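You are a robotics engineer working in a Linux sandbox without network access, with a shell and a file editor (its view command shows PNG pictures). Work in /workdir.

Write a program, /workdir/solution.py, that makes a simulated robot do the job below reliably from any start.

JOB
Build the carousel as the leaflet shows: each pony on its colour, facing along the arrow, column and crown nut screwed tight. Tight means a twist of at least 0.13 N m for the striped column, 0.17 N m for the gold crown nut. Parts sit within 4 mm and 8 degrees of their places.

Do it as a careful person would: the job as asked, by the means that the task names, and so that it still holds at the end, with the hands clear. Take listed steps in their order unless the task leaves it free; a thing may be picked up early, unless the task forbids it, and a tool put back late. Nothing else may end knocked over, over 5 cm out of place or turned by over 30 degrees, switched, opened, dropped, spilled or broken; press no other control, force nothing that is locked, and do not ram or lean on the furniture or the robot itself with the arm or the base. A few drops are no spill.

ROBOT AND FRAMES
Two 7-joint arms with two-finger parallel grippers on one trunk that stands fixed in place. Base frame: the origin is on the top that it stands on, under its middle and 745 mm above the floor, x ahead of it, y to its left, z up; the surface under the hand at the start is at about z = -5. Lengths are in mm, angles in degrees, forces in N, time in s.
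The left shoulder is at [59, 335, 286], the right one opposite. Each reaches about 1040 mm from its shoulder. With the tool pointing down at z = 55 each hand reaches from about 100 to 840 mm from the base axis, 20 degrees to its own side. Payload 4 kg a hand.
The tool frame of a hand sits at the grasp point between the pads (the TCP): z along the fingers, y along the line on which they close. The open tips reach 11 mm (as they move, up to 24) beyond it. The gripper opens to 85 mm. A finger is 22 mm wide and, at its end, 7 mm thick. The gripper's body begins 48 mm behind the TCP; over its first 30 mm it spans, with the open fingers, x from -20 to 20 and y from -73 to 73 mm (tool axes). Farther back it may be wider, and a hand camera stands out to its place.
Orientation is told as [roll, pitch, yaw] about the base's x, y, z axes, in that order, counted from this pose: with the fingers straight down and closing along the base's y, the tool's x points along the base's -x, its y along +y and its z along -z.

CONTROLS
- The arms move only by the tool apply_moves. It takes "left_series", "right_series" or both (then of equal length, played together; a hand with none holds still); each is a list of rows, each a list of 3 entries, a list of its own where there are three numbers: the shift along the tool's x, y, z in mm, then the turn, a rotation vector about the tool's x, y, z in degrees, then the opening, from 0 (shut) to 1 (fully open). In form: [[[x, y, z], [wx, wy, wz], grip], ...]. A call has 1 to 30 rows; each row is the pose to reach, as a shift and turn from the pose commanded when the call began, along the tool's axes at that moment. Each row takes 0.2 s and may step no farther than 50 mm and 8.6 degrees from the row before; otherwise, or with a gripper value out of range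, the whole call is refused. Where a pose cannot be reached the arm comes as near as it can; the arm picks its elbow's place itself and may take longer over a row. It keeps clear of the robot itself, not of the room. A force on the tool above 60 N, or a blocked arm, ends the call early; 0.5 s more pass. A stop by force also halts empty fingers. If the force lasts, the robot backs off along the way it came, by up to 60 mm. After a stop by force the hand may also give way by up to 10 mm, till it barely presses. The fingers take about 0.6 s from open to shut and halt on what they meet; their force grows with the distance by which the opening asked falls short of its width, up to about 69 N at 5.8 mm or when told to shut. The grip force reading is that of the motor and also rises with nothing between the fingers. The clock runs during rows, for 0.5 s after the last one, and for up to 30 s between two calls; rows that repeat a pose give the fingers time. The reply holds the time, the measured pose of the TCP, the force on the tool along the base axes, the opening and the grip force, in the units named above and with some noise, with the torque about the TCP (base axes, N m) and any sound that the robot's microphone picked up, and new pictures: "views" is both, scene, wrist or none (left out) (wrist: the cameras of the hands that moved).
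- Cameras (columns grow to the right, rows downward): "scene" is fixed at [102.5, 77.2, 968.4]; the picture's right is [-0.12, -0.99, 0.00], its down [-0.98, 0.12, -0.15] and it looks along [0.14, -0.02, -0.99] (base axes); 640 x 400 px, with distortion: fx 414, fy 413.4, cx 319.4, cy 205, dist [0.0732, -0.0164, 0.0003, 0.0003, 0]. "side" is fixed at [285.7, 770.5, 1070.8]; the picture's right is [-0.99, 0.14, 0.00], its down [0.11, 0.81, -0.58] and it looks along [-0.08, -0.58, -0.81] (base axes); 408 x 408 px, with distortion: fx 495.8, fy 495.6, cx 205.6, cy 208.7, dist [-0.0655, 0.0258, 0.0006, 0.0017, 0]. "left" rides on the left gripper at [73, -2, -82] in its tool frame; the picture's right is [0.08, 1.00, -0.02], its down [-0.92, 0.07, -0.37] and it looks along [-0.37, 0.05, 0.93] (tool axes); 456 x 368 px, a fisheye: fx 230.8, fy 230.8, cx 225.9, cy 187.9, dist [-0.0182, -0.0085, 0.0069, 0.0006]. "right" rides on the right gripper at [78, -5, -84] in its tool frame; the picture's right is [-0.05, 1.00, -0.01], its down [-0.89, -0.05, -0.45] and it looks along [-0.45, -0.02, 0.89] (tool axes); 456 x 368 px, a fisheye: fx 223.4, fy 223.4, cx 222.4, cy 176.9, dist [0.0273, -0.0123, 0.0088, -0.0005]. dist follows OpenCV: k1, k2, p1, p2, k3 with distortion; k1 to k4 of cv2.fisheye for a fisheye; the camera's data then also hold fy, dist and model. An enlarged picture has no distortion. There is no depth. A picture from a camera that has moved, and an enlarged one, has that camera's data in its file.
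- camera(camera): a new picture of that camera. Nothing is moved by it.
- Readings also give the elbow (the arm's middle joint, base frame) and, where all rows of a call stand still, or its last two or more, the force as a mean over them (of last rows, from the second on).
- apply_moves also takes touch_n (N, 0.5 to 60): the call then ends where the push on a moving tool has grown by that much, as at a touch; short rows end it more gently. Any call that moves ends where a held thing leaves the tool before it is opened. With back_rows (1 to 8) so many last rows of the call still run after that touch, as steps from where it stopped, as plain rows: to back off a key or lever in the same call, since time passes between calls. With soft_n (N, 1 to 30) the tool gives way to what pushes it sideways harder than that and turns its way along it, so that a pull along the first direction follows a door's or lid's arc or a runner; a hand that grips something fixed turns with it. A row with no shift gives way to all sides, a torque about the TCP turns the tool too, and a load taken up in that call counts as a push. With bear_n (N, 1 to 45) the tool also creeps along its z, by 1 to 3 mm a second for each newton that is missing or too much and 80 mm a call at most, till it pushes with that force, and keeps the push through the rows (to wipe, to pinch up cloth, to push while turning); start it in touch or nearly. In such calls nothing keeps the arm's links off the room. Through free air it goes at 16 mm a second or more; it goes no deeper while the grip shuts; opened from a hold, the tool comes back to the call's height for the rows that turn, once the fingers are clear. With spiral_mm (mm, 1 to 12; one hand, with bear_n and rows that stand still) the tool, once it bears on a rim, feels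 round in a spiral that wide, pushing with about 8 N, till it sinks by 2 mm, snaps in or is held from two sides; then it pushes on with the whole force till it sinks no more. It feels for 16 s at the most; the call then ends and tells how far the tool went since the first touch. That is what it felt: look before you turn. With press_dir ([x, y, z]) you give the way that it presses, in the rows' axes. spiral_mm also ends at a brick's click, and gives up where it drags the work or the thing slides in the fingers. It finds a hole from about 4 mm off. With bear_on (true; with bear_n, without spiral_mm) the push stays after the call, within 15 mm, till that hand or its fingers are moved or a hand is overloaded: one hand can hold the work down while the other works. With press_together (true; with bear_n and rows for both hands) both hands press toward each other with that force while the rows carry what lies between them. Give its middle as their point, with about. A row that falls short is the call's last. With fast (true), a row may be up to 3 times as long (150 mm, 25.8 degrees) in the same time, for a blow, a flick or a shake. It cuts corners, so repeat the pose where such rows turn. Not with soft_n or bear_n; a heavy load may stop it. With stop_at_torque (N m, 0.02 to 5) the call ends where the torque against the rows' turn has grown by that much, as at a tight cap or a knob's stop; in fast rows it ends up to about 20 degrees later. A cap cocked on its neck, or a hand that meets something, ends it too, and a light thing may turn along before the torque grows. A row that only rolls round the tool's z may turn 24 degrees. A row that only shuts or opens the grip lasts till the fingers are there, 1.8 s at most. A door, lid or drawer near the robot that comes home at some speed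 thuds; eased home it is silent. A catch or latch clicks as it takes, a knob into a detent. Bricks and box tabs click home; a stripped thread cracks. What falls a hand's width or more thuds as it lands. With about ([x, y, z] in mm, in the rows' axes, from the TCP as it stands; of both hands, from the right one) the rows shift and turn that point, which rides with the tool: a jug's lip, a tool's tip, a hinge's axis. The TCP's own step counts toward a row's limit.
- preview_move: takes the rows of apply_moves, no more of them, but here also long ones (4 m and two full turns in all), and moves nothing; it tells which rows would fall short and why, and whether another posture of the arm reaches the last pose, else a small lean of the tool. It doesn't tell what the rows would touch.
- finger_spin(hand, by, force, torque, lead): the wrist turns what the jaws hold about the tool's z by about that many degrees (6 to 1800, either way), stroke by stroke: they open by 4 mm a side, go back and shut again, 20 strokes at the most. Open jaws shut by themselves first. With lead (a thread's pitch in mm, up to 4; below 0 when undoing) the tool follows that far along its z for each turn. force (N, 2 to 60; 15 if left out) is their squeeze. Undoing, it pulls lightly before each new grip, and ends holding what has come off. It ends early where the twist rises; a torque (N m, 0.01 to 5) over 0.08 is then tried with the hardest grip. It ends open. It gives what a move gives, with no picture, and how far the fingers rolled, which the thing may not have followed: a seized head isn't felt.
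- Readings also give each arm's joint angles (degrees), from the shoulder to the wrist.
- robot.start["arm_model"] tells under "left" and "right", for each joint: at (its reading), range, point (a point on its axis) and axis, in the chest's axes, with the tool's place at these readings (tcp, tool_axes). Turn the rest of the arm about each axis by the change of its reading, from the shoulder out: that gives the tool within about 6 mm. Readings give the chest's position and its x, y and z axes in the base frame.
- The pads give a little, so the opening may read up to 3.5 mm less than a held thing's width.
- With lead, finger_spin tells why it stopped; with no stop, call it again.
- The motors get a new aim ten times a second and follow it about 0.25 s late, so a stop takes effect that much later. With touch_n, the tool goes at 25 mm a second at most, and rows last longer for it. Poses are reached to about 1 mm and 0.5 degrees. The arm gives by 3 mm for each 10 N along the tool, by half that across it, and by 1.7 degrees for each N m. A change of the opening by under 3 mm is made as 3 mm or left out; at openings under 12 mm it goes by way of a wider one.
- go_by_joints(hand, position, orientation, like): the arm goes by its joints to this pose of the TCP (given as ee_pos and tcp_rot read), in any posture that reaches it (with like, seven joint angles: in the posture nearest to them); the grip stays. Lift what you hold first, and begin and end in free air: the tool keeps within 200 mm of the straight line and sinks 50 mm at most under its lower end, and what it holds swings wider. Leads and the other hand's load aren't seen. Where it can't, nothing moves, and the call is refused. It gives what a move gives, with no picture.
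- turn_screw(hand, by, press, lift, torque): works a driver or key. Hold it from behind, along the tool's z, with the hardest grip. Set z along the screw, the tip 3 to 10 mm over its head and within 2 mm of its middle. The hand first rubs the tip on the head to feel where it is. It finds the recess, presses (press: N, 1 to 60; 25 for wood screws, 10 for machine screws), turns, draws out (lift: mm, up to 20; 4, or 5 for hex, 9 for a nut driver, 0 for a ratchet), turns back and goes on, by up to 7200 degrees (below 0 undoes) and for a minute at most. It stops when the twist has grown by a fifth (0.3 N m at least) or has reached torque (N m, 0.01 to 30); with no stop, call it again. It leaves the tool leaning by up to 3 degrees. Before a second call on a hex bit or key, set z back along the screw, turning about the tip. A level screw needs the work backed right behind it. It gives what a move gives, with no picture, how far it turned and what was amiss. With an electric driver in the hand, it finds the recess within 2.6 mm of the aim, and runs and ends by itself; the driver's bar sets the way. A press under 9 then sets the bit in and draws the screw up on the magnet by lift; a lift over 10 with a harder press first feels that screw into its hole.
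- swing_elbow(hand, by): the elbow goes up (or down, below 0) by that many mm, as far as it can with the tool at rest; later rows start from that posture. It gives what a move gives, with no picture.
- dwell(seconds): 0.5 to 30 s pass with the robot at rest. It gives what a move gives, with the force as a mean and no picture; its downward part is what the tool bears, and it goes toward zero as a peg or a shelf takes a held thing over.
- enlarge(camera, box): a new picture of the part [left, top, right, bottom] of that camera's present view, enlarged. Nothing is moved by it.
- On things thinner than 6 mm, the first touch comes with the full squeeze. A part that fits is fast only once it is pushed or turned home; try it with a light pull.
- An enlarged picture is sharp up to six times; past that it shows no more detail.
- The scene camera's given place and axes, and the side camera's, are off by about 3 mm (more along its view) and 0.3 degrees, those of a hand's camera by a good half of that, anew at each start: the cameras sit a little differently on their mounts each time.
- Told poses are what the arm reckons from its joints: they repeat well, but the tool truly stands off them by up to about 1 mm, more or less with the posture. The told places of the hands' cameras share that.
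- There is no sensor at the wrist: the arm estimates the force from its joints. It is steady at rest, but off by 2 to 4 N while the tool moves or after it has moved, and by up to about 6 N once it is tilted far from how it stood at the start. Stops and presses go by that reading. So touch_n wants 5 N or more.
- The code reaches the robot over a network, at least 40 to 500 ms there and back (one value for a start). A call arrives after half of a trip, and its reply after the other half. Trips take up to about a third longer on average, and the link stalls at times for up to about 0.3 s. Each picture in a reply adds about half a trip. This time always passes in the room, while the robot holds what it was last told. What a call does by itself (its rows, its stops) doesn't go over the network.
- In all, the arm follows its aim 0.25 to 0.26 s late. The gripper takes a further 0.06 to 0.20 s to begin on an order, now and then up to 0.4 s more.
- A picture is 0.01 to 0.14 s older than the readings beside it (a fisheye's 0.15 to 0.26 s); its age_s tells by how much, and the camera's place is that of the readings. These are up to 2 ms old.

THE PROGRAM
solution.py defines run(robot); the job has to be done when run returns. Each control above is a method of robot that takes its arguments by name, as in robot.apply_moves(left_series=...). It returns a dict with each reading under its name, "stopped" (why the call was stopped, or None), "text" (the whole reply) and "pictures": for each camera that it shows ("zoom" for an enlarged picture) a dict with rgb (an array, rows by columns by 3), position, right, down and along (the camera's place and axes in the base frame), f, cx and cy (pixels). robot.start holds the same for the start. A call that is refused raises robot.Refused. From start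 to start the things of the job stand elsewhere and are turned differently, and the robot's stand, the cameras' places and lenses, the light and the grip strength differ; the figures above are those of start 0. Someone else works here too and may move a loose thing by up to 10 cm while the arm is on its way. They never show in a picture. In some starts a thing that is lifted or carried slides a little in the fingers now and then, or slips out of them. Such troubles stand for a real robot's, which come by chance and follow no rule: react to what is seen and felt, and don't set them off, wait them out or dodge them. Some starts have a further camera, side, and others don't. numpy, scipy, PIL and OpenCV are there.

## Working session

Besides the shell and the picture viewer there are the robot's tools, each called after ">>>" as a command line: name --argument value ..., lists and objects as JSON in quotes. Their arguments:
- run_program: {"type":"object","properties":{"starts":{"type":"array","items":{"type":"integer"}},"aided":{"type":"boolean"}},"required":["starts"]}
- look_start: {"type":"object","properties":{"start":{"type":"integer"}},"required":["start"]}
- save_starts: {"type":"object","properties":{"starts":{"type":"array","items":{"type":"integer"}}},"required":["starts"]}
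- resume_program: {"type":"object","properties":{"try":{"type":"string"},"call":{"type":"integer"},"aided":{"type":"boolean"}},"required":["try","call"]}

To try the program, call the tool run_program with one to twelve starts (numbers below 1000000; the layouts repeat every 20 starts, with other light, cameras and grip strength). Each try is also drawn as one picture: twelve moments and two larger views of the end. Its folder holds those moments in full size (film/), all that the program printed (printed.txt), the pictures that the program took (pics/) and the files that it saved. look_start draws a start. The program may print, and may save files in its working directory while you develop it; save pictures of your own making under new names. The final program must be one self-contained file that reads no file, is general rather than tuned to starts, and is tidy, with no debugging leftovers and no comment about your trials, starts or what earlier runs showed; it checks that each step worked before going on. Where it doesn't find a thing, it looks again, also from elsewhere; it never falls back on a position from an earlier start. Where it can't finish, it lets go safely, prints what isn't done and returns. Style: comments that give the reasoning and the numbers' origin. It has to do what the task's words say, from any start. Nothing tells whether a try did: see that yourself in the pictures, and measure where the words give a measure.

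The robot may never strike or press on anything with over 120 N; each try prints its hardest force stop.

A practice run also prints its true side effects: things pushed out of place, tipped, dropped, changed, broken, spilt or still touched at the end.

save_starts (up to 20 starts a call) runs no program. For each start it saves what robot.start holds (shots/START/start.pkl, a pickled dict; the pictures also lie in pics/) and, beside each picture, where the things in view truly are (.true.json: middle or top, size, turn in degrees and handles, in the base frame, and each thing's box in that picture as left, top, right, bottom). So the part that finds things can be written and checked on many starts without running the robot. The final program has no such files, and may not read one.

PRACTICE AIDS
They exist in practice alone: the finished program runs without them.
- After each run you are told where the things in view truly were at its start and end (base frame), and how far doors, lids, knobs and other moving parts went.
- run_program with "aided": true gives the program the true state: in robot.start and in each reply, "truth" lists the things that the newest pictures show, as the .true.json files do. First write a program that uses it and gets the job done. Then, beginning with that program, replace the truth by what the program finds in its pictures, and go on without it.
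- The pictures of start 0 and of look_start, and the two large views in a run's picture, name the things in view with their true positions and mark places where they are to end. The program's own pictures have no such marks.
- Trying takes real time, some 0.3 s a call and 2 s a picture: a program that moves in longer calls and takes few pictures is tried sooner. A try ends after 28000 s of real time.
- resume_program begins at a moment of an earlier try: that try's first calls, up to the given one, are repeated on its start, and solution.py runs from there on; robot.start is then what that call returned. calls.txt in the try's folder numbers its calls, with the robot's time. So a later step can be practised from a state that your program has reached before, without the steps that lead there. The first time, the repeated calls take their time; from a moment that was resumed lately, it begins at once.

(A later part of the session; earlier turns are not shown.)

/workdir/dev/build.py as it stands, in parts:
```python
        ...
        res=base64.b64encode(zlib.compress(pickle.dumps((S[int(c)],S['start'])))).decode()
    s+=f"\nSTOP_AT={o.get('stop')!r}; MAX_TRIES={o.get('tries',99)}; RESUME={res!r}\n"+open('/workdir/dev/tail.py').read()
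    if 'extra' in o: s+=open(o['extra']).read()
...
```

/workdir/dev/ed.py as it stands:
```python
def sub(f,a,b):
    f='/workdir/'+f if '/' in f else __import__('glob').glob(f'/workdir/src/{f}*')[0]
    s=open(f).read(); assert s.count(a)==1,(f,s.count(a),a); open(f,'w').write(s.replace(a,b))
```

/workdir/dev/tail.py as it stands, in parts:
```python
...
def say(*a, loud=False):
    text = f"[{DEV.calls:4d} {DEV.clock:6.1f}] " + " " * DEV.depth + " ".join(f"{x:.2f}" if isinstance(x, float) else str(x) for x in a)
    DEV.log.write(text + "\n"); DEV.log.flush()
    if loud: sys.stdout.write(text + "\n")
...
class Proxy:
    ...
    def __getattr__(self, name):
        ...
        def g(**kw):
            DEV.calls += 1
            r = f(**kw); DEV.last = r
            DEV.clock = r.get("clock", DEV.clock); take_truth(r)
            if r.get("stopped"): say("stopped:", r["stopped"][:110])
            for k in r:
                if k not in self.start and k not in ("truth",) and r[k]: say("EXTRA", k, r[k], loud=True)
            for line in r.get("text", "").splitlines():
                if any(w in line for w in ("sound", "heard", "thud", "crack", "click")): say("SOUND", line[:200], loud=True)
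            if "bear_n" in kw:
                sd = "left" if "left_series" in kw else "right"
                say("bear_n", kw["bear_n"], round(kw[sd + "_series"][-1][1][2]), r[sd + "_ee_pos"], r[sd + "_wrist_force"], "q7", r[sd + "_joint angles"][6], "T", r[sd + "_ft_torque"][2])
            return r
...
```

```bash
cd /workdir && cat src/a_geometry.py src/b_shapes.py
```

```text
import dataclasses
import functools
import itertools
import math

import cv2
import numpy as np
from scipy.spatial import ConvexHull
from scipy.spatial.transform import Rotation

X, Y, Z = np.eye(3)


class Setback(Exception):
    """A step did not work; it may be tried again."""


# ---------------------------------------------------------------- geometry
# Poses are 4 x 4 matrices; lengths are in mm and angles in degrees.

def unit(v):
    return np.asarray(v, float) / np.linalg.norm(v, axis=-1, keepdims=True)


def frame(origin=(0, 0, 0), axes=np.eye(3)):
    pose = np.eye(4)
    pose[:3, :3], pose[:3, 3] = axes, origin
    return pose


def shift(x=0.0, y=0.0, z=0.0):
    return frame((x, y, z))


def turn(axis, degrees):
    return frame(axes=Rotation.from_rotvec(unit(axis) * degrees, degrees=True).as_matrix())


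def inverse(pose):
    return frame(-pose[:3, :3].T @ pose[:3, 3], pose[:3, :3].T)


def place(pose, points):
    return np.asarray(points) @ pose[:3, :3].T + pose[:3, 3]


def turn_vector(pose):
    return Rotation.from_matrix(pose[:3, :3]).as_rotvec(degrees=True)


def apart(a, b):
    """Distance and angle between two poses."""
    step = inverse(a) @ b
    return np.linalg.norm(step[:3, 3]), np.linalg.norm(turn_vector(step))


def between(a, b, share):
    step = inverse(a) @ b
    axes = Rotation.from_rotvec(turn_vector(step) * share, degrees=True).as_matrix()
    return a @ frame(step[:3, 3] * share, axes)


def heading(pose):
    return math.degrees(math.atan2(pose[1, 0], pose[0, 0]))


def lean(pose):
    return math.degrees(math.acos(np.clip(pose[2, 2], -1, 1)))


def wrap(degrees, period=360.0):
    return (degrees + period / 2) % period - period / 2


def upright(origin, degrees=0.0):
    return frame(origin) @ turn(Z, degrees)


POINTING_DOWN = turn(Y, 180)    # the tool's axes at roll = pitch = yaw = 0


# ------------------------------------------------------------------ shapes
# A shape is a list of convex pieces, each a colour and its corner points.

class Shape:
    def __init__(self, pieces):
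        self.pieces = [(colour, np.array(corners, float)) for colour, corners in pieces]
        self.colours = np.array([colour for colour, _ in pieces] + ["nothing"])
        self.corners = np.vstack([corners for _, corners in self.pieces])
        self.low, self.high = self.corners.min(0), self.corners.max(0)
        self.middle = (self.low + self.high) / 2
        self.radius = np.linalg.norm(self.corners - self.middle, axis=1).max()
        self.slack = max(1.6, self.radius / 30)    # how far off a rough match may be
        planes, edges, self.owners = [], [], []
        for number, (_, corners) in enumerate(self.pieces):
            hull = ConvexHull(corners)
            planes.append(np.unique(hull.equations.round(6), axis=0))
            normals = hull.equations[:, :3]
            for face, k in itertools.product(range(len(normals)), range(3)):
                other = hull.neighbors[face, k]
                if face < other and normals[face] @ normals[other] < 0.99999:
                    edges.append([*corners[np.delete(hull.simplices[face], k)], normals[face], normals[other]])
                    self.owners.append(number)
        self.edges, self.owners = np.array(edges), np.array(self.owners)
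        self.planes = np.vstack(planes).astype(np.float32)
        self.firsts = np.cumsum([0] + [len(p) for p in planes[:-1]])

    def skin(self):
        """Points a few millimetres apart along all edges."""
        spacing = max(3, self.radius / 50)
        points = np.vstack([np.linspace(a, b, 2 + int(np.linalg.norm(b - a) / spacing)) for a, b, _, _ in self.edges])
        return points[np.unique(np.round(points / spacing), axis=0, return_index=True)[1]]

    def hit(self, eye, points):
        """The piece (-1: none) that each ray from the eye meets first, and at what share of the way to its point."""
        slope = (points - eye).astype(np.float32) @ self.planes[:, :3].T + np.float32(1e-9)
        share = -(self.planes @ np.r_[eye, 1].astype(np.float32)) / slope
        enters = np.maximum.reduceat(np.where(slope < 0, share, 0), self.firsts, axis=1)
        leaves = np.minimum.reduceat(np.where(slope > 0, share, np.inf), self.firsts, axis=1)
        enters[(enters >= leaves) | (enters <= 0)] = np.inf
        return np.where(np.isfinite(enters.min(1)), enters.argmin(1), -1), enters.min(1)

    def gap(self, points, enough):
        """About how far the nearest of the points lies outside the shape, but no more than enough."""
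        points = points[((points > self.low - enough) & (points < self.high + enough)).all(1)]
        heights = points.astype(np.float32) @ self.planes[:, :3].T + self.planes[:, 3]
        return np.maximum.reduceat(heights, self.firsts, axis=1).min(initial=enough)

    def outline(self, eye, spacing, finest):
        """Points on the borders of colour that the eye sees, with their outward normals and inner colours."""
        a, b, n1, n2 = self.edges.transpose(1, 0, 2)
        rim = np.flatnonzero(np.sum((eye - a) * n1, 1) * np.sum((eye - a) * n2, 1) < 0)
        ends = np.r_[0, np.cumsum(np.linalg.norm(np.cross(b - a, unit(a - eye))[rim], axis=1))]
        share, index = np.modf(np.interp(np.arange(spacing / 2, ends[-1], spacing), ends, np.arange(len(ends))))
        index = rim[index.astype(int)]
        points = a[index] + share[:, None] * (b - a)[index]
        normals = unit(np.cross((b - a)[index], points - eye))
        normals *= np.sign(np.sum(normals * (n1 + n2)[index], 1))[:, None]
        deeper, inner, outer = (self.hit(eye, points + side * normals)[0] for side in (-finest, -0.3, 0.3))
        colours = self.colours[inner]
        seen = (inner == self.owners[index]) & (colours == self.colours[deeper]) & (colours != self.colours[outer])
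        return points[seen], normals[seen], colours[seen]


def block(xs, ys, zs):
    return list(itertools.product(xs, ys, zs))


def lathe(profile, angles=range(0, 360, 15)):
    """A profile of (radius, z) swept about z."""
    return [(r * math.cos(a), r * math.sin(a), z) for r, z in profile for a in np.radians(angles)]


def plate(outline, half):
    """An outline of (x, z) with a half thickness along y."""
    return [(x, y, z) for x, z in outline for y in (-half, half)]


def tip_reach(opening):
    """How far the fingertips lie beyond the TCP: they swing on 57.5 mm links, from 11 mm open to 24 mm shut."""
    return math.sqrt(57.5**2 - (opening / 2 - 5.7)**2) - 33


@functools.lru_cache(maxsize=None)
def gripper_shape(opening, first=0, last=None):
    """The hand in its tool frame, or a run of its pieces: two pads, two fingers, links, body and camera."""
    y, z = opening / 2, tip_reach(opening)
    finger = [(11, [(y, z), (y + 7.5, z), (y + 7.5, z - 37.5), (y, z - 37.5)]),
              (8, [(y + 7, z - 5), (y + 13, z - 11), (y + 16, z - 38), (y + 7, z - 38)]),
              (14, [(y + 14, z - 34), (y + 32, z - 47), (60 + y / 3, -55 - y / 2), (60 + y / 4, -94), (25, -94)]),
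              (20, [(y + 1, z - 39), (y + 14, z - 39), (y + 15, z - 48), (20, -84), (6, -78)])]
    pieces = [[(x, side * v, w) for v, w in outline for x in (-half, half)]
              for half, outline in finger for side in (-1, 1)]
    pieces += [block((-31, 31), (-22, 22), [-63]) + block((-32, 32), (-43, 43), (-78, -105)),
               lathe([(39, -100), (46, -145), (46, -330)], range(0, 360, 30)),
               block((-54, -34), (-22, 22), (-122, -86)),
               block((0, 80), (-48, 48), (-168, -142)),
               block((30, 100), (-22, 22), (-125, -86))]
    return Shape([("black", piece) for piece in pieces[first:last]])


def pads_shape():
    """The fully open pads in detail, with their rounded tips."""
    tip = [(side * (6.2 + 4.7 * math.cos(a)), 6.2 + 4.7 * math.sin(a))
           for side in (-1, 1) for a in np.radians([0, 30, 60, 90])]
    pad = np.array(plate(tip + [(-10.9, -26.5), (10.9, -26.5)], 3.3))
    return Shape([("black", pad + side * 45.5 * Y) for side in (-1, 1)])


# The kit's parts at their nominal size (platform 160 mm across, column 130 mm
# high), as measured in enlarged pictures. Each has its origin under its axis.

DECK = 22.0    # height of the platform's deck, in which its origin lies
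PONY_COLOURS = ("teal", "purple", "pink", "yellow")    # in the leaflet's order
SOCKETS = {colour: turn(Z, angle) @ shift(x=53) @ turn(Z, 90)    # x runs along the arrow
           for colour, angle in zip(PONY_COLOURS, (0, 90, 270, 180))}


def platform_shape():
    around = range(0, 360, 6)
    arrow = [(x, y, z) for x, y in [(-20, -12), (-20, 12), (12, -12), (12, 12), (30, 0)] for z in (0, 0.1)]
    pieces = [("red", lathe([(80.1, -19.5), (80.1, -2.5)], around)),
              ("wood", lathe([(80, -2.5), (80, -0.6), (79.4, 0)], around)),
              ("gold", lathe([(5, 0), (5, 6.7), (3.4, 11.3)]))]
    for colour, socket in SOCKETS.items():
        pieces += [(colour, place(socket, arrow)), ("black", place(socket, block((-4.2, 4.2), (-4.2, 4.2), (0.1, 0.2))))]
    return Shape(pieces)


def column_shape():
    bands = itertools.pairwise([13, 21.2, 26.2, 35.4, 40.4, 49.5, 54.5, 63.7, 68.7, 74.2])
    return Shape([("gold", lathe([(15, 0), (15, 8), (12, 13)])),
                  *[(colour, lathe([(radius, low), (radius, high)]))
                    for (colour, radius), (low, high) in zip(itertools.cycle([("cream", 12), ("brick", 12.2)]), bands)],
                  ("gold", lathe([(12, 74.2), (15, 81.5), (14, 82.7)])),
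                  ("gold", lathe([(4.7, 82.7), (4.7, 126.5), (3.4, 130)]))])


def pony_shape(colour):
    coat = [[(-18.7, 59.1), (-16.2, 61.6), (9, 61.6), (16.6, 52.9), (16.7, 49.2), (11.4, 45.6), (-11.1, 45.6),
             (-18.9, 48.4)],
            [(-18.9, 48.4), (-23.7, 33.7), (-19.2, 32.2), (-11.1, 45.6)],
            [(11.4, 45.6), (20.8, 32.9), (24.6, 35.2), (16.7, 49.2)],
            [(9, 61.6), (12.2, 74), (19.6, 67.2), (16.6, 52.9)],
            [(12.2, 74), (17.7, 77.9), (30.3, 68.8), (27.7, 64), (19.6, 67.2)]]
    hair = [[(4.3, 61.8), (7.9, 75.3), (13.5, 81.6), (15.9, 78.8), (8.1, 61.3)],
            [(-18.5, 59.9), (-24.8, 60.5), (-29, 49.4), (-27.7, 48.3), (-21.2, 53.4)]]
    return Shape([("gold", block((-4, 4), (-4, 4), (0, 20.2))),
                  ("gold", lathe([(2.5, 20.2), (2.5, 96), (1.7, 97)], range(0, 360, 30))),
                  ("gold", plate([(-8.3, 52.6), (2.4, 52.6), (3.5, 61.9), (-9.7, 61.9)], 6)),
                  *[(colour, plate(outline, 5.4)) for outline in coat],
                  *[("white", plate(outline, 2.7)) for outline in hair]])


def canopy_shape():
    sectors = [(colour, lathe([(0, 0), (79.5, 0), (79.5, 10.2), (15.8, 29), (0, 29)], np.linspace(a, a + 30, 5)))
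               for colour, a in zip(itertools.cycle(("white", "red")), range(0, 360, 30))]
    return Shape(sectors + [("red", lathe([(15.8, 29), (15.8, 44.8)])), ("black", lathe([(5.3, 44.8), (5.3, 44.9)]))])


def nut_shape():
    return Shape([("gold", lathe([(12.6, 0), (13.7, 2.6), (13.7, 14.9), (10, 23.2), (4.5, 32)])),
                  ("black", lathe([(3.2, 32), (3.2, 32.1)])), ("black", lathe([(5.2, -0.1), (5.2, 0)]))])


def pennant_shape():
    knob = [(6 * math.sin(a), 53 + 6 * math.cos(a)) for a in np.radians(range(0, 181, 30))]
    return Shape([("white", lathe([(2.6, 0), (3, 1), (3, 48)], range(0, 360, 30))), ("blue", lathe(knob, range(0, 360, 30))),
                  ("blue", plate([(2.5, 29.5), (2.5, 47.1), (29.8, 38.8)], 1.1))])


PONY_STANDS = [shift(x, y) for x in (-270, -170) for y in (-75, 10)]


def board_shape():
    """The board's green top, in which its origin lies, with its rim, the stands and the column's dowel."""
    return Shape([("wood", block((-330, 330), (-140, 140), (-5.6, -0.1))),
                  ("green", block((-325, 325), (-135, 135), (-0.1, 0))),
                  *[("wood", place(stand, block((-17, 17), (-17, 17), (0, 13.5)))) for stand in PONY_STANDS],
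                  ("wood", place(shift(-220, 90), block((-15, 15), (-15, 15), (0, 13.5)))),
                  ("wood", place(shift(150, -85), lathe([(4, 0), (4, 13.5)], range(0, 360, 45))))])


@functools.lru_cache(maxsize=None)
def surroundings_shape(ends):
    """In the board's frame: the table, the leaning leaflet, and the table's ends, where other things stand."""
    pieces = [block((-700, 700), (-600, 500), (-60, -5.7)),
              block((-520, 520), (180, 400), [-5]) + block((-520, 520), (300, 400), [275]),
              block((-700, -430), (-150, 400), (0, 215)), block((410, 700), (-400, 400), (0, 215)),
              block((365, 410), (-90, 150), (-5, 25))]
    return Shape([("wood", piece) for piece in pieces[:None if ends else 2]])


def trunk_shape():
    """In the base frame: the camera mast with its foot, and the arms' bases."""
    around = range(0, 360, 30)
    pieces = [lathe([(50, -15), (50, 70)], around), block((-110, 75), (-27, 27), (60, 135)),
              lathe([(18, 135), (60, 900)], around),
              *[np.add(lathe([(56, -15), (56, 350)], around), (59, side * 335, 0)) for side in (-1, 1)]]
    return Shape([("black", piece) for piece in pieces])
```

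```bash
cd /workdir && cat src/c_vision.py; cat dev/lg.sh; cat dev/ed.py
```

```text
# ------------------------------------------------------------------ vision

class Thing:
    """A shape at a pose; size holds its scale factors along its own axes."""

    def __init__(self, name, shape, pose=None, size=(1.0, 1.0, 1.0)):
        self.name, self.shape, self.pose, self.size = name, shape, pose, np.asarray(size)

    def at(self, pose):
        return Thing(self.name, self.shape, pose, self.size)

    def to_base(self, points):
        return place(self.pose, points * self.size)

    def to_own(self, points):
        return place(inverse(self.pose), points) / self.size

    def bear(self, pose):
        """A pose that is given in the shape's own frame, in the base frame."""
        return self.pose @ frame(pose[:3, 3] * self.size, pose[:3, :3])

    @property
    def middle(self):
        return self.to_base(self.shape.middle)

    def surround(self, margin):
        """Points that frame the thing with a margin."""
        corners = self.to_base(self.shape.corners)
        return np.vstack([corners + margin * way for way in (X, -X, Y, -Y)])

    def clearance(self, others, enough):
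        """About how far the thing is from the nearest of the others, but no more than enough."""
        gap = enough
        for other in others:
            if gap > 0 and np.linalg.norm(other.middle - self.middle) < 1.1 * (self.shape.radius + other.shape.radius) + gap:
                for a, b in ((self, other), (other, self)):
                    gap = min(gap, a.shape.gap(a.to_own(b.to_base(b.shape.skin)), max(gap, 0)))
        return gap

    def hides(self, eye, points):
        return self.shape.hit(self.to_own(eye), self.to_own(points))[1] < 0.995

    def outline(self, view, spacing, others=()):
        """The shape's outline in the base frame, as far as the view shows it."""
        points, normals, colours = self.shape.outline(self.to_own(view.eye), spacing, 3 * view.grain(self.middle))
        points, normals = self.to_base(points), unit(normals / self.size) @ self.pose[:3, :3].T
        seen = view.shows(points)
        for other in [*view.hands, *others]:
            if seen.any():
                seen[seen] = ~other.hides(view.eye, points[seen])
        return points[seen], normals[seen], colours[seen], len(points)


def camera_pose(picture):
    return frame(picture["position"], np.c_[picture["right"], picture["down"], picture["along"]])


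class View:
    """An enlarged picture, which is a plain pinhole picture."""

    def __init__(self, picture, offset=(0, 0, 0), hands=()):
        self.rgb = cv2.GaussianBlur(picture["rgb"].astype(np.float32), (0, 0), 0.8)
        self.pose = frame(offset) @ camera_pose(picture)
        self.eye = self.pose[:3, 3]
        self.focal, self.centre = picture["f"], np.array([picture["cx"], picture["cy"]])
        self.hands = hands

    def pixels(self, points):
        local = place(inverse(self.pose), points)
        return self.centre + self.focal * local[..., :2] / np.maximum(local[..., 2:], 1)

    def shows(self, points):
        pixels = self.pixels(points)
        return ((pixels > 3) & (pixels < np.array(self.rgb.shape[1::-1]) - 4)).all(-1)

    def colour_at(self, points):
        return cv2.remap(self.rgb, self.pixels(points).astype(np.float32), None, cv2.INTER_LINEAR,
                         borderMode=cv2.BORDER_REPLICATE)

    def on_plane(self, pixels, height):
        """Where the rays through these pixels reach that height."""
        rays = np.c_[(pixels - self.centre) / self.focal, np.ones(len(pixels))] @ self.pose[:3, :3].T
        return self.eye + rays * (height - self.eye[2]) / np.minimum(rays[:, 2:], -0.01)

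    def grain(self, point):
        """The size of a pixel at this point."""
        return place(inverse(self.pose), point)[2] / self.focal


# Each colour as log(red / green) and log(blue / green), which shading leaves
# alone, counted from white under the room's warm light.
WHITE = (0.05, -0.12)
HUES = {"blue": (-0.38, 0.45), "brick": (0.5, -0.17), "cream": (0.09, -0.11), "gold": (0.2, -0.66),
        "green": (-0.17, -0.17), "pink": (0.38, 0.15), "purple": (0.24, 0.42), "red": (0.75, 0.05),
        "teal": (-0.58, -0.05), "white": (0.02, -0.03), "wood": (0.11, -0.21), "yellow": (0.16, -0.75)}


def likeness(rgb, colour):
    """How much each pixel looks like the colour, from 0 to 1. Cameras differ most in how strong a hue comes out."""
    if colour == "black":
        return 1 / (1 + (rgb.mean(-1) / 100)**4)
    r, g, b = np.moveaxis(np.log(rgb + 10), -1, 0)
    red, blue = r - g - WHITE[0], b - g - WHITE[1]
    usual = math.hypot(*HUES[colour])
    along = (red * HUES[colour][0] + blue * HUES[colour][1]) / usual
    across = (red * HUES[colour][1] - blue * HUES[colour][0]) / usual
    nearest = np.clip(along, 0.8 * usual, 2.5 * usual)
    return 1 / (1 + (((along - nearest)**2 + across**2) / (0.16 + 0.15 * nearest)**2)**2)


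def edge_evidence(inner, outer, deeper, colours):
    """Evidence, from 0 to 1, of a border between two pixels with the row's colour inside it.

    A change of hue counts more than one of brightness, which a shadow makes too.
    """
    r, g, b = np.moveaxis((inner - outer) / (inner + outer + 24), -1, 0)
    contrast = 4 * (r * r + g * g + b * b) - 11 / 9 * (r + g + b)**2
    alike = np.zeros(contrast.shape)
    for colour in set(colours):
        alike[colours == colour] = likeness(deeper[colours == colour], colour)
    return contrast / (contrast + 0.06**2) * (0.1 + 0.9 * alike)


def edges_across(view, points, normals, colours, reach):
    """Offsets along the normals, and for each point and offset the evidence (0 to 1) that its border lies there."""
    step = max(view.grain(points.mean(0)), reach / 25)
    count = math.ceil(reach / step) + 3
    offsets = step * np.arange(-count, count + 1)
    rgb = view.colour_at(points[:, None] + offsets[:, None] * normals[:, None])
    change = np.linalg.norm(rgb[:, 1:-3] - rgb[:, 3:-1], axis=-1)
    before, here, after = change[:, :-2], change[:, 1:-1], change[:, 2:]
    peak = (here > before) & (here >= after)
    exact = offsets[3:-3] + step * peak * (after - before) / np.maximum(2 * (2 * here - before - after), 1e-6)
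    return exact, peak * edge_evidence(rgb[:, 1:-5], rgb[:, 5:-1], rgb[:, :-6], colours)


def fit(thing, views, spread, others=(), about=None, reach=6.0, size_spread=(0, 0)):
    """Moves a thing till its outline lies on the views' edges. Returns it, and the share of the outline that does.

    spread tells how far the pose may be off: three shifts and three turns, in the frame about.
    """
    if about is None:
        about = frame(thing.middle)
    spread = np.r_[spread[:3], np.radians(spread[3:]), size_spread]
    first, state, match = thing, np.zeros(8), 0.0
    for blur in np.geomspace(reach / 2, 0.3, 7):
        rows, whole = [], 0
        for view in views:
            points, normals, colours, count = thing.outline(view, 1.5, others)
            whole += max(len(points), min(0.4 * count, 120))
            if len(points):
                lever, normal = place(inverse(about), points), normals @ about[:3, :3]
                grow = thing.to_own(points) * (normals @ thing.pose[:3, :3])
                slopes = np.c_[normal, np.cross(lever, normal), grow[:, :2].sum(1), grow[:, 2]] * spread
                width = max(blur, 0.7 * view.grain(points.mean(0)))
                rows.append((slopes, width, *edges_across(view, points, normals, colours, 3 * width + 1)))
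        step = np.zeros(8)
        for _ in range(8):
            stiffness, pull, match = np.eye(8), -state.copy(), 0.0
            for slopes, width, offsets, evidence in rows:
                near = evidence * np.exp(-0.5 * ((offsets - (slopes @ step)[:, None]) / width)**2)
                weights, aims = near.max(1), offsets[np.arange(len(near)), near.argmax(1)]
                match += weights.sum() / whole
                weighted = slopes.T * weights / (4 * width**2)
                stiffness, pull = stiffness + weighted @ slopes, pull + weighted @ aims
            step = np.linalg.solve(stiffness, pull)
        state += step
        change = state * spread
        move = frame(change[:3], Rotation.from_rotvec(change[3:6]).as_matrix())
        thing = Thing(first.name, first.shape, about @ move @ inverse(about) @ first.pose, first.size + change[[6, 6, 7]])
    return thing, match


def grid(step, *counts):
    """Shifts on a grid, so many steps to either side along each axis."""
    return step * np.array(list(itertools.product(*[range(-n, n + 1) for n in counts])), float)


def rough_match(view, outline, shifts, slack):
    """For each shift, the share of an outline that comes within slack of an edge."""
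    points, normals, colours, count = outline
    if not len(points):
        return np.zeros(len(shifts))
    inner, outer = (view.colour_at((points + side * normals)[:, None] + shifts) for side in (-slack, slack))
    return edge_evidence(inner, outer, inner, colours).sum(0) / max(len(points), 0.6 * count)


def align(thing, views, shifts, others=()):
    """The thing moved by whichever of the shifts suits the views best."""
    slack = thing.shape.slack
    match = sum(rough_match(view, thing.outline(view, 2 * slack, others), shifts, slack) for view in views)
    return thing.at(frame(shifts[match.argmax()]) @ thing.pose)


def best_fit(guesses, *arguments, **options):
    return max((fit(guess, *arguments, **options) for guess in guesses), key=lambda entry: entry[1])


def colour_spots(view, colour, radius):
    """Pixels around which edges of this colour run in several directions, with their strengths.

    Straight borders and wood grain, which run one way only, do not count.
    """
    logs = np.log(view.rgb + 10)
    dx, dy = (cv2.Sobel(logs, -1, *order, scale=0.25) for order in ((1, 0), (0, 1)))
    tensor = np.stack([np.sum(a * b, -1) for a, b in ((dx, dx), (dy, dy), (dx, dy))])
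    tensor *= cv2.dilate(likeness(view.rgb, colour), np.ones((3, 3))) / (tensor[0] + tensor[1] + 0.15**2)
    blur = 0.7 * radius / view.grain(view.on_plane(np.array([view.rgb.shape[1::-1]]) / 2, 0)[0])
    xx, yy, xy = (cv2.GaussianBlur(layer, (0, 0), blur) for layer in tensor)
    strength = xx + yy - np.hypot(xx - yy, 2 * xy)
    rows, columns = np.nonzero((strength == cv2.dilate(strength, np.ones((9, 9)))) & (strength > 0.003))
    return np.c_[columns, rows], strength[rows, columns]


def match_at(thing, view, pixel, colour, rests, others=(), size_spread=(0, 0)):
    """Tries a thing in each of its resting poses with its piece of that colour at the pixel. Returns the best fit."""
    slack, tried = thing.shape.slack, []
    shifts = grid(1.4 * slack, 5, 5, 0)
    anchor = np.vstack([corners for name, corners in thing.shape.pieces if name == colour]).mean(0)
    for rest in rests:
        mark = thing.at(rest).to_base(anchor)
        guess = thing.at(frame(view.on_plane(pixel[None], mark[2])[0] - mark) @ rest)
        match = rough_match(view, guess.outline(view, 3 * slack), shifts, slack)
        tried.append((match.max(), guess.at(frame(shifts[match.argmax()]) @ guess.pose)))
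    tried.sort(key=lambda entry: -entry[0])
    return best_fit([guess for _, guess in tried[:4]], [view], [4, 4, 4, 4, 4, 6], others, None, 4 * slack, size_spread)
#!/bin/bash
# lg.sh RUN START FROMCALL TOCALL [grep -E pattern] [exclude]
awk -v a=$3 -v b=$4 '{n=substr($0,2,4)+0} n>=a && n<=b' /workdir/runs/$(printf %03d $1)_start$2/log.txt | grep -E "${5:-.}" | grep -vE "${6:-bear_n|set_fingers.* 85.0 }" | sed 's/  */ /g; s/\[ /[/g; s/ \]/]/g' | cut -c1-190
def sub(f,a,b):
    f='/workdir/'+f if '/' in f else __import__('glob').glob(f'/workdir/src/{f}*')[0]
    s=open(f).read(); assert s.count(a)==1,(f,s.count(a),a); open(f,'w').write(s.replace(a,b))
```

```bash
cd /workdir && python3 - <<'E'
import sys; sys.path.insert(0,'dev')
from ed import sub
sub('dev/tail.py','''if k not in self.start and k not in ("truth",) and r[k]: say("EXTRA", k, r[k], loud=True)''','''if k not in self.start and r[k] and not any(w in k for w in ("truth", "mean force", "joints allow", "stopped in row")): say("EXTRA", k, r[k])''')
sub('dev/tail.py','''say("SOUND", line[:200], loud=True)''','''say("SOUND", line[:200])''')
E
for s in 0 1 2 3 4 5; do sed -i '/EXTRA.*\(mean force\|joints allow\|stopped in row\)/d' runs/013_start$s/log.txt; done
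grep -n "SOUND" runs/013_start*/log.txt | head; dev/lg.sh 13 1 0 190 . "set_fingers.* 85.0 |swing|spot|calibrate" | sed -n '1,200p' | cut -c1-150 | tail -150
```

```text
runs/013_start2/log.txt:504:[ 443  817.4]     SOUND heard: thud
[24 39.3] plan -> None
[24 39.3] plan -> left h14 tool [248.3 -83.5 31.9] yaw -64.7 lean 179.2 to board tool [253. -39.6 33.1] yaw -143.7 lean 179.2 cpu 14
[24 39.3] grasp 
[25 44.6] set_fingers -> left 50.0 reads 50.5
[28 49.5] fit#9 sight nut m=0.73 moved [0.3 -0.1 0.] [242.7 -71.1 14.2] yaw 25.6 lean 90.9 | err [-0.4 0.4 -1.] yaw -130 tilt 90 age 0
[28 49.5] fit#10 sight nut m=0.73 moved [0.3 -0.1 0.] [242.7 -71.1 14.2] yaw 25.6 lean 90.9 | err [-0.4 0.4 -1.] yaw -130 tilt 90 age 0
[29 51.4] slide {'touch_n': 7.0} left [-0.6 -0.1 0.3] [249.2 -83.5 52.6] yaw -64.5 lean 179.4 F [1. 2. -1.7] T 0.23 w 50.5
[30 53.0] slide {'touch_n': 7.0} left [0.3 -0.2 0.] [248.3 -83.4 34.9] yaw -64.5 lean 179.0 F [2. -0.7 -1.1] T 0.11 w 50.5
[32 55.3] set_fingers -> left 18.9 reads 24.8
[32 55.3] put 
[38 68.3] fit#11 aim nut m=0.60 moved [0. -0.3 0.6] [263.7 -31.2 33.5] yaw -53.5 lean 89.2 | err [0.8 0.3 -0.3] yaw -38 tilt 90 age 0
[38 68.3] fit#12 aim nut m=0.46 moved [-0.7 -0.3 -0.5] [267.9 -27.8 24.4] yaw -54.2 lean 89.5 | err [4.9 3.8 -9.5] yaw -38 tilt 90 age 0
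[39 70.1] slide {'touch_n': 7.0} left [0.3 -0.3 -0.] [252.1 -39.6 39.5] yaw -143.9 lean 178.9 F [2.3 0.7 -1.4] T 0.06 w 24.8
[40 71.0] slide {'touch_n': 7.0} left [-0.5 0.6 0.5] [252.9 -40.5 37.5] yaw -144.4 lean 178.9 F [2.5 0.7 -1.6] T 0.06 w 24.8
[41 72.0] slide {'touch_n': 7.0} left [0.2 0.1 -0.1] [252.2 -40. 36.6] yaw -144.4 lean 178.9 F [2.7 0.3 -2.3] T 0.06 w 24.8
[42 74.5] stopped: stopped in row 9 (left hand): the force on the tool changed by as much as was asked; the commanded pose now li
[42 74.5] slide {'touch_n': 7.0} left [0.2 0.4 -6.2] [252.2 -40.3 31.7] yaw -143.9 lean 179.3 F [1.9 2.5 -0.2] T 0.12 w 24.8
[42 74.5] withdraw 
[42 74.5] release 
[43 75.9] set_fingers -> left 50.0 reads 49.9
[43 75.9] set_fingers -> left 50.0 reads 49.9
[44 77.7] set_upright None
[44 77.7] measure nut
[51 90.7] fit#13 measure nut m=0.73 moved [-0. -0. 0.1] [264.6 -32.5 13.9] yaw -55.4 lean 84.5 | err [0.5 -0.5 0.5] yaw -91 tilt 88 age 0
[51 90.7] fit#14 measure board m=0.37 moved [0.5 0.3 0.] [354.8 14.7 2.5] yaw -78.9 lean 0.0 | err [0.8 -0.3 0.5] yaw 0 tilt 0 age 0
[51 90.7] measure -> True size [0.926 0.926 1.]
[51 90.7] misfit -> nut [-183.2 137.2 -45.7] yaw -49.2 lean 84.4
[51 90.7] plan -> None
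[51 90.7] plan -> left h11 tool [244.4 -46.5 26.7] yaw -145.5 lean 130.5 to board tool [464.5 -11.3 28.3] yaw -110.1 lean 145.0 cpu 16
[51 90.7] grasp 
[52 94.3] set_fingers -> left 39.0 reads 39.1
[56 103.5] fit#15 sight nut m=0.67 moved [-1.2 -0.4 0.] [263.4 -32.8 14.2] yaw -55.2 lean 85.2 | err [-0.7 -0.9 0.5] yaw -91 tilt 88 age 0
[56 103.5] fit#16 sight nut m=0.67 moved [-1.2 -0.4 0.] [263.4 -32.8 14.2] yaw -55.2 lean 85.2 | err [-0.7 -0.9 0.5] yaw -91 tilt 88 age 0
[57 105.5] slide {'touch_n': 7.0} left [0.5 0.3 0.3] [242.6 -47.2 47.3] yaw -145.8 lean 129.9 F [2.2 1.4 -0.4] T 0.05 w 39.1
[58 107.2] slide {'touch_n': 7.0} left [-0.1 0.1 -0.1] [243.2 -47. 29.7] yaw -144.8 lean 129.7 F [0.9 0. -0.4] T 0.15 w 39.1
[60 109.9] set_fingers -> left 18.0 reads 24.8
[60 109.9] put 
[66 126.6] fit#17 aim nut m=0.75 moved [0.1 -0.7 -0.6] [460.4 -21.5 19.9] yaw -16.3 lean 2.9 | err [0.6 -0.2 -0.2] yaw -86 tilt 3 age 0
[66 126.6] fit#18 aim nut m=0.65 moved [0.3 0.6 -0.4] [459.6 -22.3 14.] yaw -15.1 lean 2.6 | err [0.2 -0.6 -6.] yaw -85 tilt 3 age 0
[69 129.3] fit#19 aim nut m=0.77 moved [-0.1 -0.3 -0.2] [460.9 -21.6 20.4] yaw -19.3 lean 0.2 | err [-0.2 -0.6 -0.6] yaw -87 tilt 0 age 0
[69 129.3] fit#20 aim nut m=0.63 moved [-0. 0.3 0.5] [460.1 -23.3 12.3] yaw -18.7 lean 2.8 | err [-0.5 -1.6 -8.7] yaw -87 tilt 0 age 0
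[70 131.0] slide {'touch_n': 7.0} left [0.2 -0.5 0.4] [464.7 -9.3 34.7] yaw -113.1 lean 142.6 F [2.4 1. -2.] T 0.05 w 24.8
[71 132.0] slide {'touch_n': 7.0} left [0.3 -0.1 0.2] [464.6 -9.7 33.4] yaw -113.2 lean 142.6 F [2.3 0.5 -1.] T 0.08 w 24.8
[72 132.9] slide {'touch_n': 7.0} left [-0.6 -0.1 -0.1] [465.5 -9.7 32.2] yaw -112.9 lean 142.7 F [1.4 1. -1.4] T 0.14 w 24.8
[73 135.8] stopped: stopped in row 10 (left hand): the force on the tool changed by as much as was asked; the commanded pose now l
[73 135.8] slide {'touch_n': 7.0} left [-0.8 0.2 -7.3] [465.7 -10. 28.4] yaw -113.0 lean 142.4 F [1. 1.5 -0.7] T 0.15 w 24.8
[73 135.8] withdraw 
[73 135.8] release 
[74 137.1] set_fingers -> left 39.0 reads 39.1
[74 137.1] set_fingers -> left 39.0 reads 39.1
[75 138.9] advance column
[75 138.9] measure column
[87 158.0] fit#22 measure column m=0.77 moved [0. 0. -0.] [311.8 -113.7 2.1] yaw 1.5 lean 0.3 | err [-0.2 -1.4 -0.3] yaw 61 tilt 0 age 0
[87 158.0] fit#23 measure board m=0.51 moved [0.3 -1.2 0.] [355.1 13.5 2.5] yaw -79.2 lean 0.0 | err [1.1 -1.5 0.6] yaw -0 tilt 0 age 0
[87 158.0] measure -> True size [0.926 0.926 1.025]
[87 158.0] misfit -> column [118.1 -48.1 -30.4] yaw 80.4 lean 0.3
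[87 158.0] plan -> right h81.5 tool [311.8 -113.2 97.4] yaw 166.5 lean 179.7 to platform tool [336.2 11.4 127.8] yaw 161.1 lean 180.0 cpu 17
[87 158.0] grasp 
[88 160.7] set_fingers -> right 46.0 reads 46.5
[91 169.6] fit#24 sight column m=0.84 moved [0.9 0.7 0.1] [312.9 -112.6 2.2] yaw 1.2 lean 0.2 | err [0.7 -0.7 -0.2] yaw 61 tilt 0 age 0
[91 169.6] fit#25 sight column m=0.84 moved [0.9 -1.5 0.1] [312.9 -112.6 2.2] yaw 1.2 lean 0.2 | err [0.7 -0.7 -0.2] yaw 61 tilt 0 age 0
[92 171.1] slide {'touch_n': 7.0} left [0.7 0.3 -0.3] [311.9 -112.6 173.3] yaw 166.3 lean 179.8 F [1.9 1.6 -2.3] T 0.04 w 46.5
[93 174.8] slide {'touch_n': 7.0} left [-0. 0.2 0.4] [312.6 -112.9 100.1] yaw 166.3 lean 179.6 F [2.1 0.8 0.7] T 0.10 w 45.9
[95 177.3] set_fingers -> right 20.8 reads 27.3
[95 177.3] put 
[99 186.3] fit#26 aim column m=0.78 moved [0.1 -0.6 0.4] [336.3 11.2 53.8] yaw -5.2 lean 0.3 | err [0.6 -1.1 0.4] yaw 60 tilt 1 age 0
[99 186.3] fit#27 aim column m=0.78 moved [0.1 -0.6 0.4] [336.3 11.2 53.8] yaw -5.2 lean 0.3 | err [0.6 -1.1 0.4] yaw 60 tilt 1 age 0
[99 186.3] fit#28 aim platform m=0.90 moved [0.4 -0.9 0.9] [336.5 10.6 25.4] yaw -79.0 lean 0.0 | err [0.5 -0.4 1.2] yaw 0 tilt 0 age 0
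[99 186.3] fit#29 aim platform m=0.90 moved [0.4 -0.9 0.9] [336.5 10.6 25.4] yaw -79.0 lean 0.0 | err [0.5 -0.4 1.2] yaw 0 tilt 0 age 0
[100 188.3] slide {'touch_n': 7.0} left [0.3 0.1 0.1] [336.7 11. 138.] yaw 162.0 lean 179.8 F [0.8 -0.3 -0.8] T 0.09 w 27.3
[101 189.3] slide {'touch_n': 7.0} left [0.3 0.2 -0.5] [336.7 10.9 137.1] yaw 162.6 lean 179.8 F [1.7 -0.3 -1.] T 0.08 w 27.3
[102 190.2] slide {'touch_n': 7.0} left [-0.3 -0.9 0.2] [337.3 12. 134.9] yaw 162.0 lean 179.8 F [1. 1.5 0.1] T 0.07 w 27.3
[103 193.6] stopped: stopped in row 13 (right hand): the force on the tool changed by as much as was asked; the commanded pose now 
[103 193.6] slide {'touch_n': 7.0} left [0.1 0.4 -6.9] [336.9 10.7 127.4] yaw 162.0 lean 179.8 F [0.5 0.8 0.2] T 0.11 w 27.3
[103 193.6] screw 
[104 195.6] bear_n 14 46 [336.7, 10.4, 127.0] [-0.8, -1.7, 13.7] q7 72.70 T 0.08
[105 197.7] bear_n 14 46 [336.3, 10.5, 126.3] [-2.6, -1.7, 12.2] q7 33.60 T 0.06
[106 199.7] bear_n 14 46 [336.3, 11.0, 125.8] [-2.2, -2.2, 12.0] q7 -5.10 T -0.06
[107 202.1] bear_n 14 46 [336.6, 11.2, 124.6] [-1.9, 0.3, 11.2] q7 -44.00 T 0.09
[108 204.0] bear_n 14 46 [337.1, 11.2, 121.5] [-0.9, -0.3, 13.2] q7 -82.30 T 0.06
[108 204.0] release 
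[111 207.3] set_fingers -> right 46.0 reads 45.6
[113 212.7] set_fingers -> right 20.8 reads 27.3
[114 214.7] bear_n 14 46 [336.8, 10.7, 123.9] [-0.8, -3.8, 14.5] q7 24.40 T 0.03
[115 216.7] bear_n 14 46 [336.6, 11.2, 123.0] [-0.7, -3.5, 12.0] q7 -13.50 T -0.08
[116 218.6] bear_n 14 46 [337.0, 11.3, 121.9] [-1.4, -1.3, 13.8] q7 -50.20 T 0.03
[117 220.6] bear_n 14 46 [336.9, 11.4, 121.4] [-0.4, -0.8, 13.3] q7 -87.20 T 0.01
[118 222.6] bear_n 14 46 [337.2, 11.4, 120.5] [-0.4, -1.5, 13.0] q7 -123.90 T 0.07
[118 222.6] release 
[122 226.7] set_fingers -> right 46.0 reads 45.6
[124 232.6] set_fingers -> right 20.8 reads 26.7
[125 234.6] bear_n 14 46 [337.1, 10.7, 119.1] [0.7, -0.6, 9.8] q7 19.00 T -0.02
[126 236.6] bear_n 14 46 [336.9, 11.1, 115.3] [2.1, 0.1, 10.3] q7 -19.70 T -0.04
[127 238.6] bear_n 14 46 [337.5, 10.9, 113.1] [0.6, -2.4, 13.0] q7 -56.60 T 0.06
[128 240.7] bear_n 14 46 [337.6, 10.4, 112.7] [-0.6, 0.0, 11.9] q7 -92.50 T 0.06
[129 242.6] bear_n 14 46 [337.2, 10.2, 112.4] [-0.5, -3.3, 12.5] q7 -128.80 T -0.04
[129 242.6] release 
[132 246.2] set_fingers -> right 46.0 reads 45.9
[134 252.2] set_fingers -> right 20.8 reads 26.4
[135 253.4] bear_n 14 15 [337.0, 11.0, 116.5] [1.0, -2.2, 12.2] q7 45.80 T 0.02
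[136 254.6] bear_n 14 15 [336.8, 11.0, 114.8] [1.9, 0.0, 10.3] q7 32.80 T -0.03
[137 255.7] bear_n 14 15 [337.0, 11.2, 113.8] [1.1, -1.0, 13.0] q7 20.10 T -0.01
[138 256.9] bear_n 14 15 [337.0, 11.2, 113.6] [1.5, -0.3, 11.5] q7 7.60 T 0.01
[139 258.1] bear_n 14 15 [337.1, 11.3, 113.5] [1.8, -2.0, 13.5] q7 -5.10 T -0.01
[140 259.2] bear_n 14 15 [337.2, 11.3, 113.4] [0.5, -2.3, 13.0] q7 -17.10 T 0.01
[141 260.4] bear_n 14 15 [337.4, 11.4, 113.3] [1.2, -1.3, 12.7] q7 -29.60 T -0.01
[142 261.5] bear_n 14 15 [337.2, 11.2, 113.0] [-0.7, -1.5, 12.7] q7 -41.20 T 0.06
[143 262.7] bear_n 14 15 [337.3, 11.1, 112.9] [-1.6, -1.6, 15.8] q7 -53.30 T 0.05
[144 263.8] bear_n 14 15 [337.5, 11.2, 112.8] [-0.4, -1.5, 12.8] q7 -64.90 T 0.04
[145 264.9] bear_n 14 15 [337.5, 11.2, 112.7] [-0.9, -2.1, 14.8] q7 -76.90 T 0.06
[146 266.2] bear_n 14 15 [337.6, 11.2, 112.6] [-1.1, -0.3, 13.2] q7 -88.80 T -0.01
[147 267.3] bear_n 14 15 [337.6, 11.1, 112.5] [0.2, -3.2, 13.5] q7 -100.30 T 0.08
[148 268.5] bear_n 14 15 [337.5, 11.0, 112.5] [-1.3, -1.8, 13.9] q7 -112.30 T -0.01
[149 269.6] bear_n 14 15 [337.5, 11.0, 112.4] [0.3, -0.8, 14.7] q7 -124.30 T -0.07
[150 270.8] bear_n 14 15 [337.5, 11.1, 112.3] [-0.1, -1.4, 14.0] q7 -136.00 T -0.04
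[150 270.8] release 
[154 275.0] set_fingers -> right 46.0 reads 45.9
[156 280.9] set_fingers -> right 20.8 reads 27.3
[157 282.2] bear_n 14 15 [336.6, 10.8, 117.6] [1.4, -2.1, 10.6] q7 40.90 T -0.15
[158 283.4] bear_n 14 15 [336.6, 10.8, 114.5] [-0.5, -1.1, 9.9] q7 27.70 T -0.11
[159 284.6] bear_n 14 15 [336.7, 11.1, 113.8] [-1.1, -3.0, 12.4] q7 14.50 T -0.12
[160 285.8] bear_n 14 15 [336.8, 11.1, 113.6] [2.2, -0.1, 14.3] q7 1.30 T -0.02
[161 286.9] bear_n 14 15 [336.9, 11.2, 113.5] [0.6, -1.4, 14.5] q7 -11.40 T 0.07
[162 288.1] bear_n 14 15 [337.1, 11.2, 113.3] [0.9, -1.6, 14.1] q7 -24.20 T 0.18
[163 289.1] bear_n 14 2 [337.1, 11.2, 113.3] [0.4, -1.8, 11.0] q7 -25.90 T 0.13
[164 290.0] bear_n 14 2 [337.1, 11.3, 113.3] [0.2, -2.2, 16.9] q7 -27.40 T 0.12
[165 291.0] bear_n 14 2 [337.1, 11.3, 113.3] [0.9, -1.9, 12.0] q7 -29.00 T 0.04
[166 292.1] bear_n 14 15 [337.3, 11.3, 113.2] [1.4, -1.2, 15.0] q7 -41.70 T 0.05
[167 293.2] bear_n 14 15 [337.4, 11.2, 113.0] [0.8, -1.8, 13.5] q7 -54.00 T 0.09
[168 294.4] bear_n 14 15 [337.6, 11.2, 112.9] [-0.2, -2.2, 14.1] q7 -65.70 T 0.07
[169 295.6] bear_n 14 15 [337.7, 11.1, 112.8] [-0.8, -3.4, 13.4] q7 -78.00 T -0.03
[170 296.7] bear_n 14 15 [337.8, 11.0, 112.7] [-1.3, -2.8, 12.8] q7 -89.60 T -0.03
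[171 297.9] bear_n 14 15 [337.8, 11.0, 112.6] [0.2, -3.4, 13.0] q7 -101.40 T -0.11
[172 299.1] bear_n 14 15 [337.7, 10.9, 112.5] [0.3, -1.5, 12.5] q7 -113.30 T -0.10
[173 300.2] bear_n 14 15 [337.6, 10.8, 112.4] [-0.5, -2.5, 12.1] q7 -124.90 T 0.00
[174 301.4] bear_n 14 15 [337.5, 10.8, 112.3] [-1.3, -3.1, 12.5] q7 -136.60 T 0.10
[174 301.4] release 
[177 304.7] set_fingers -> right 46.0 reads 45.9
[179 310.4] set_fingers -> right 20.8 reads 27.3
[180 311.6] bear_n 14 15 [337.1, 10.4, 115.8] [0.1, -2.5, 14.0] q7 38.90 T 0.04
[181 313.2] bear_n 14 15 [336.9, 10.7, 113.8] [1.3, -2.3, 11.2] q7 24.80 T 0.03
[182 314.4] bear_n 14 15 [336.8, 10.7, 113.6] [1.2, -1.4, 14.2] q7 11.50 T -0.06
[183 315.6] bear_n 14 15 [336.7, 10.7, 113.5] [1.9, -1.7, 14.5] q7 -2.00 T 0.06
[184 316.7] bear_n 14 15 [336.7, 10.7, 113.4] [0.1, -0.5, 12.7] q7 -15.10 T -0.13
[185 317.9] bear_n 14 15 [336.7, 10.8, 113.3] [0.7, 0.4, 13.3] q7 -27.90 T 0.02
[186 319.1] bear_n 14 15 [336.7, 10.8, 113.2] [1.8, -0.8, 14.5] q7 -40.70 T -0.02
[187 320.3] bear_n 14 15 [336.8, 10.9, 113.1] [0.4, -1.3, 14.2] q7 -53.40 T -0.01
[188 321.5] bear_n 14 15 [336.8, 10.9, 113.0] [0.4, -0.4, 12.6] q7 -65.70 T -0.03
[189 322.7] bear_n 14 15 [336.8, 11.0, 112.9] [-0.3, -2.1, 14.3] q7 -78.20 T 0.00
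[190 323.8] bear_n 14 15 [336.9, 11.1, 112.8] [-0.1, -2.1, 14.3] q7 -89.90 T 0.07
```

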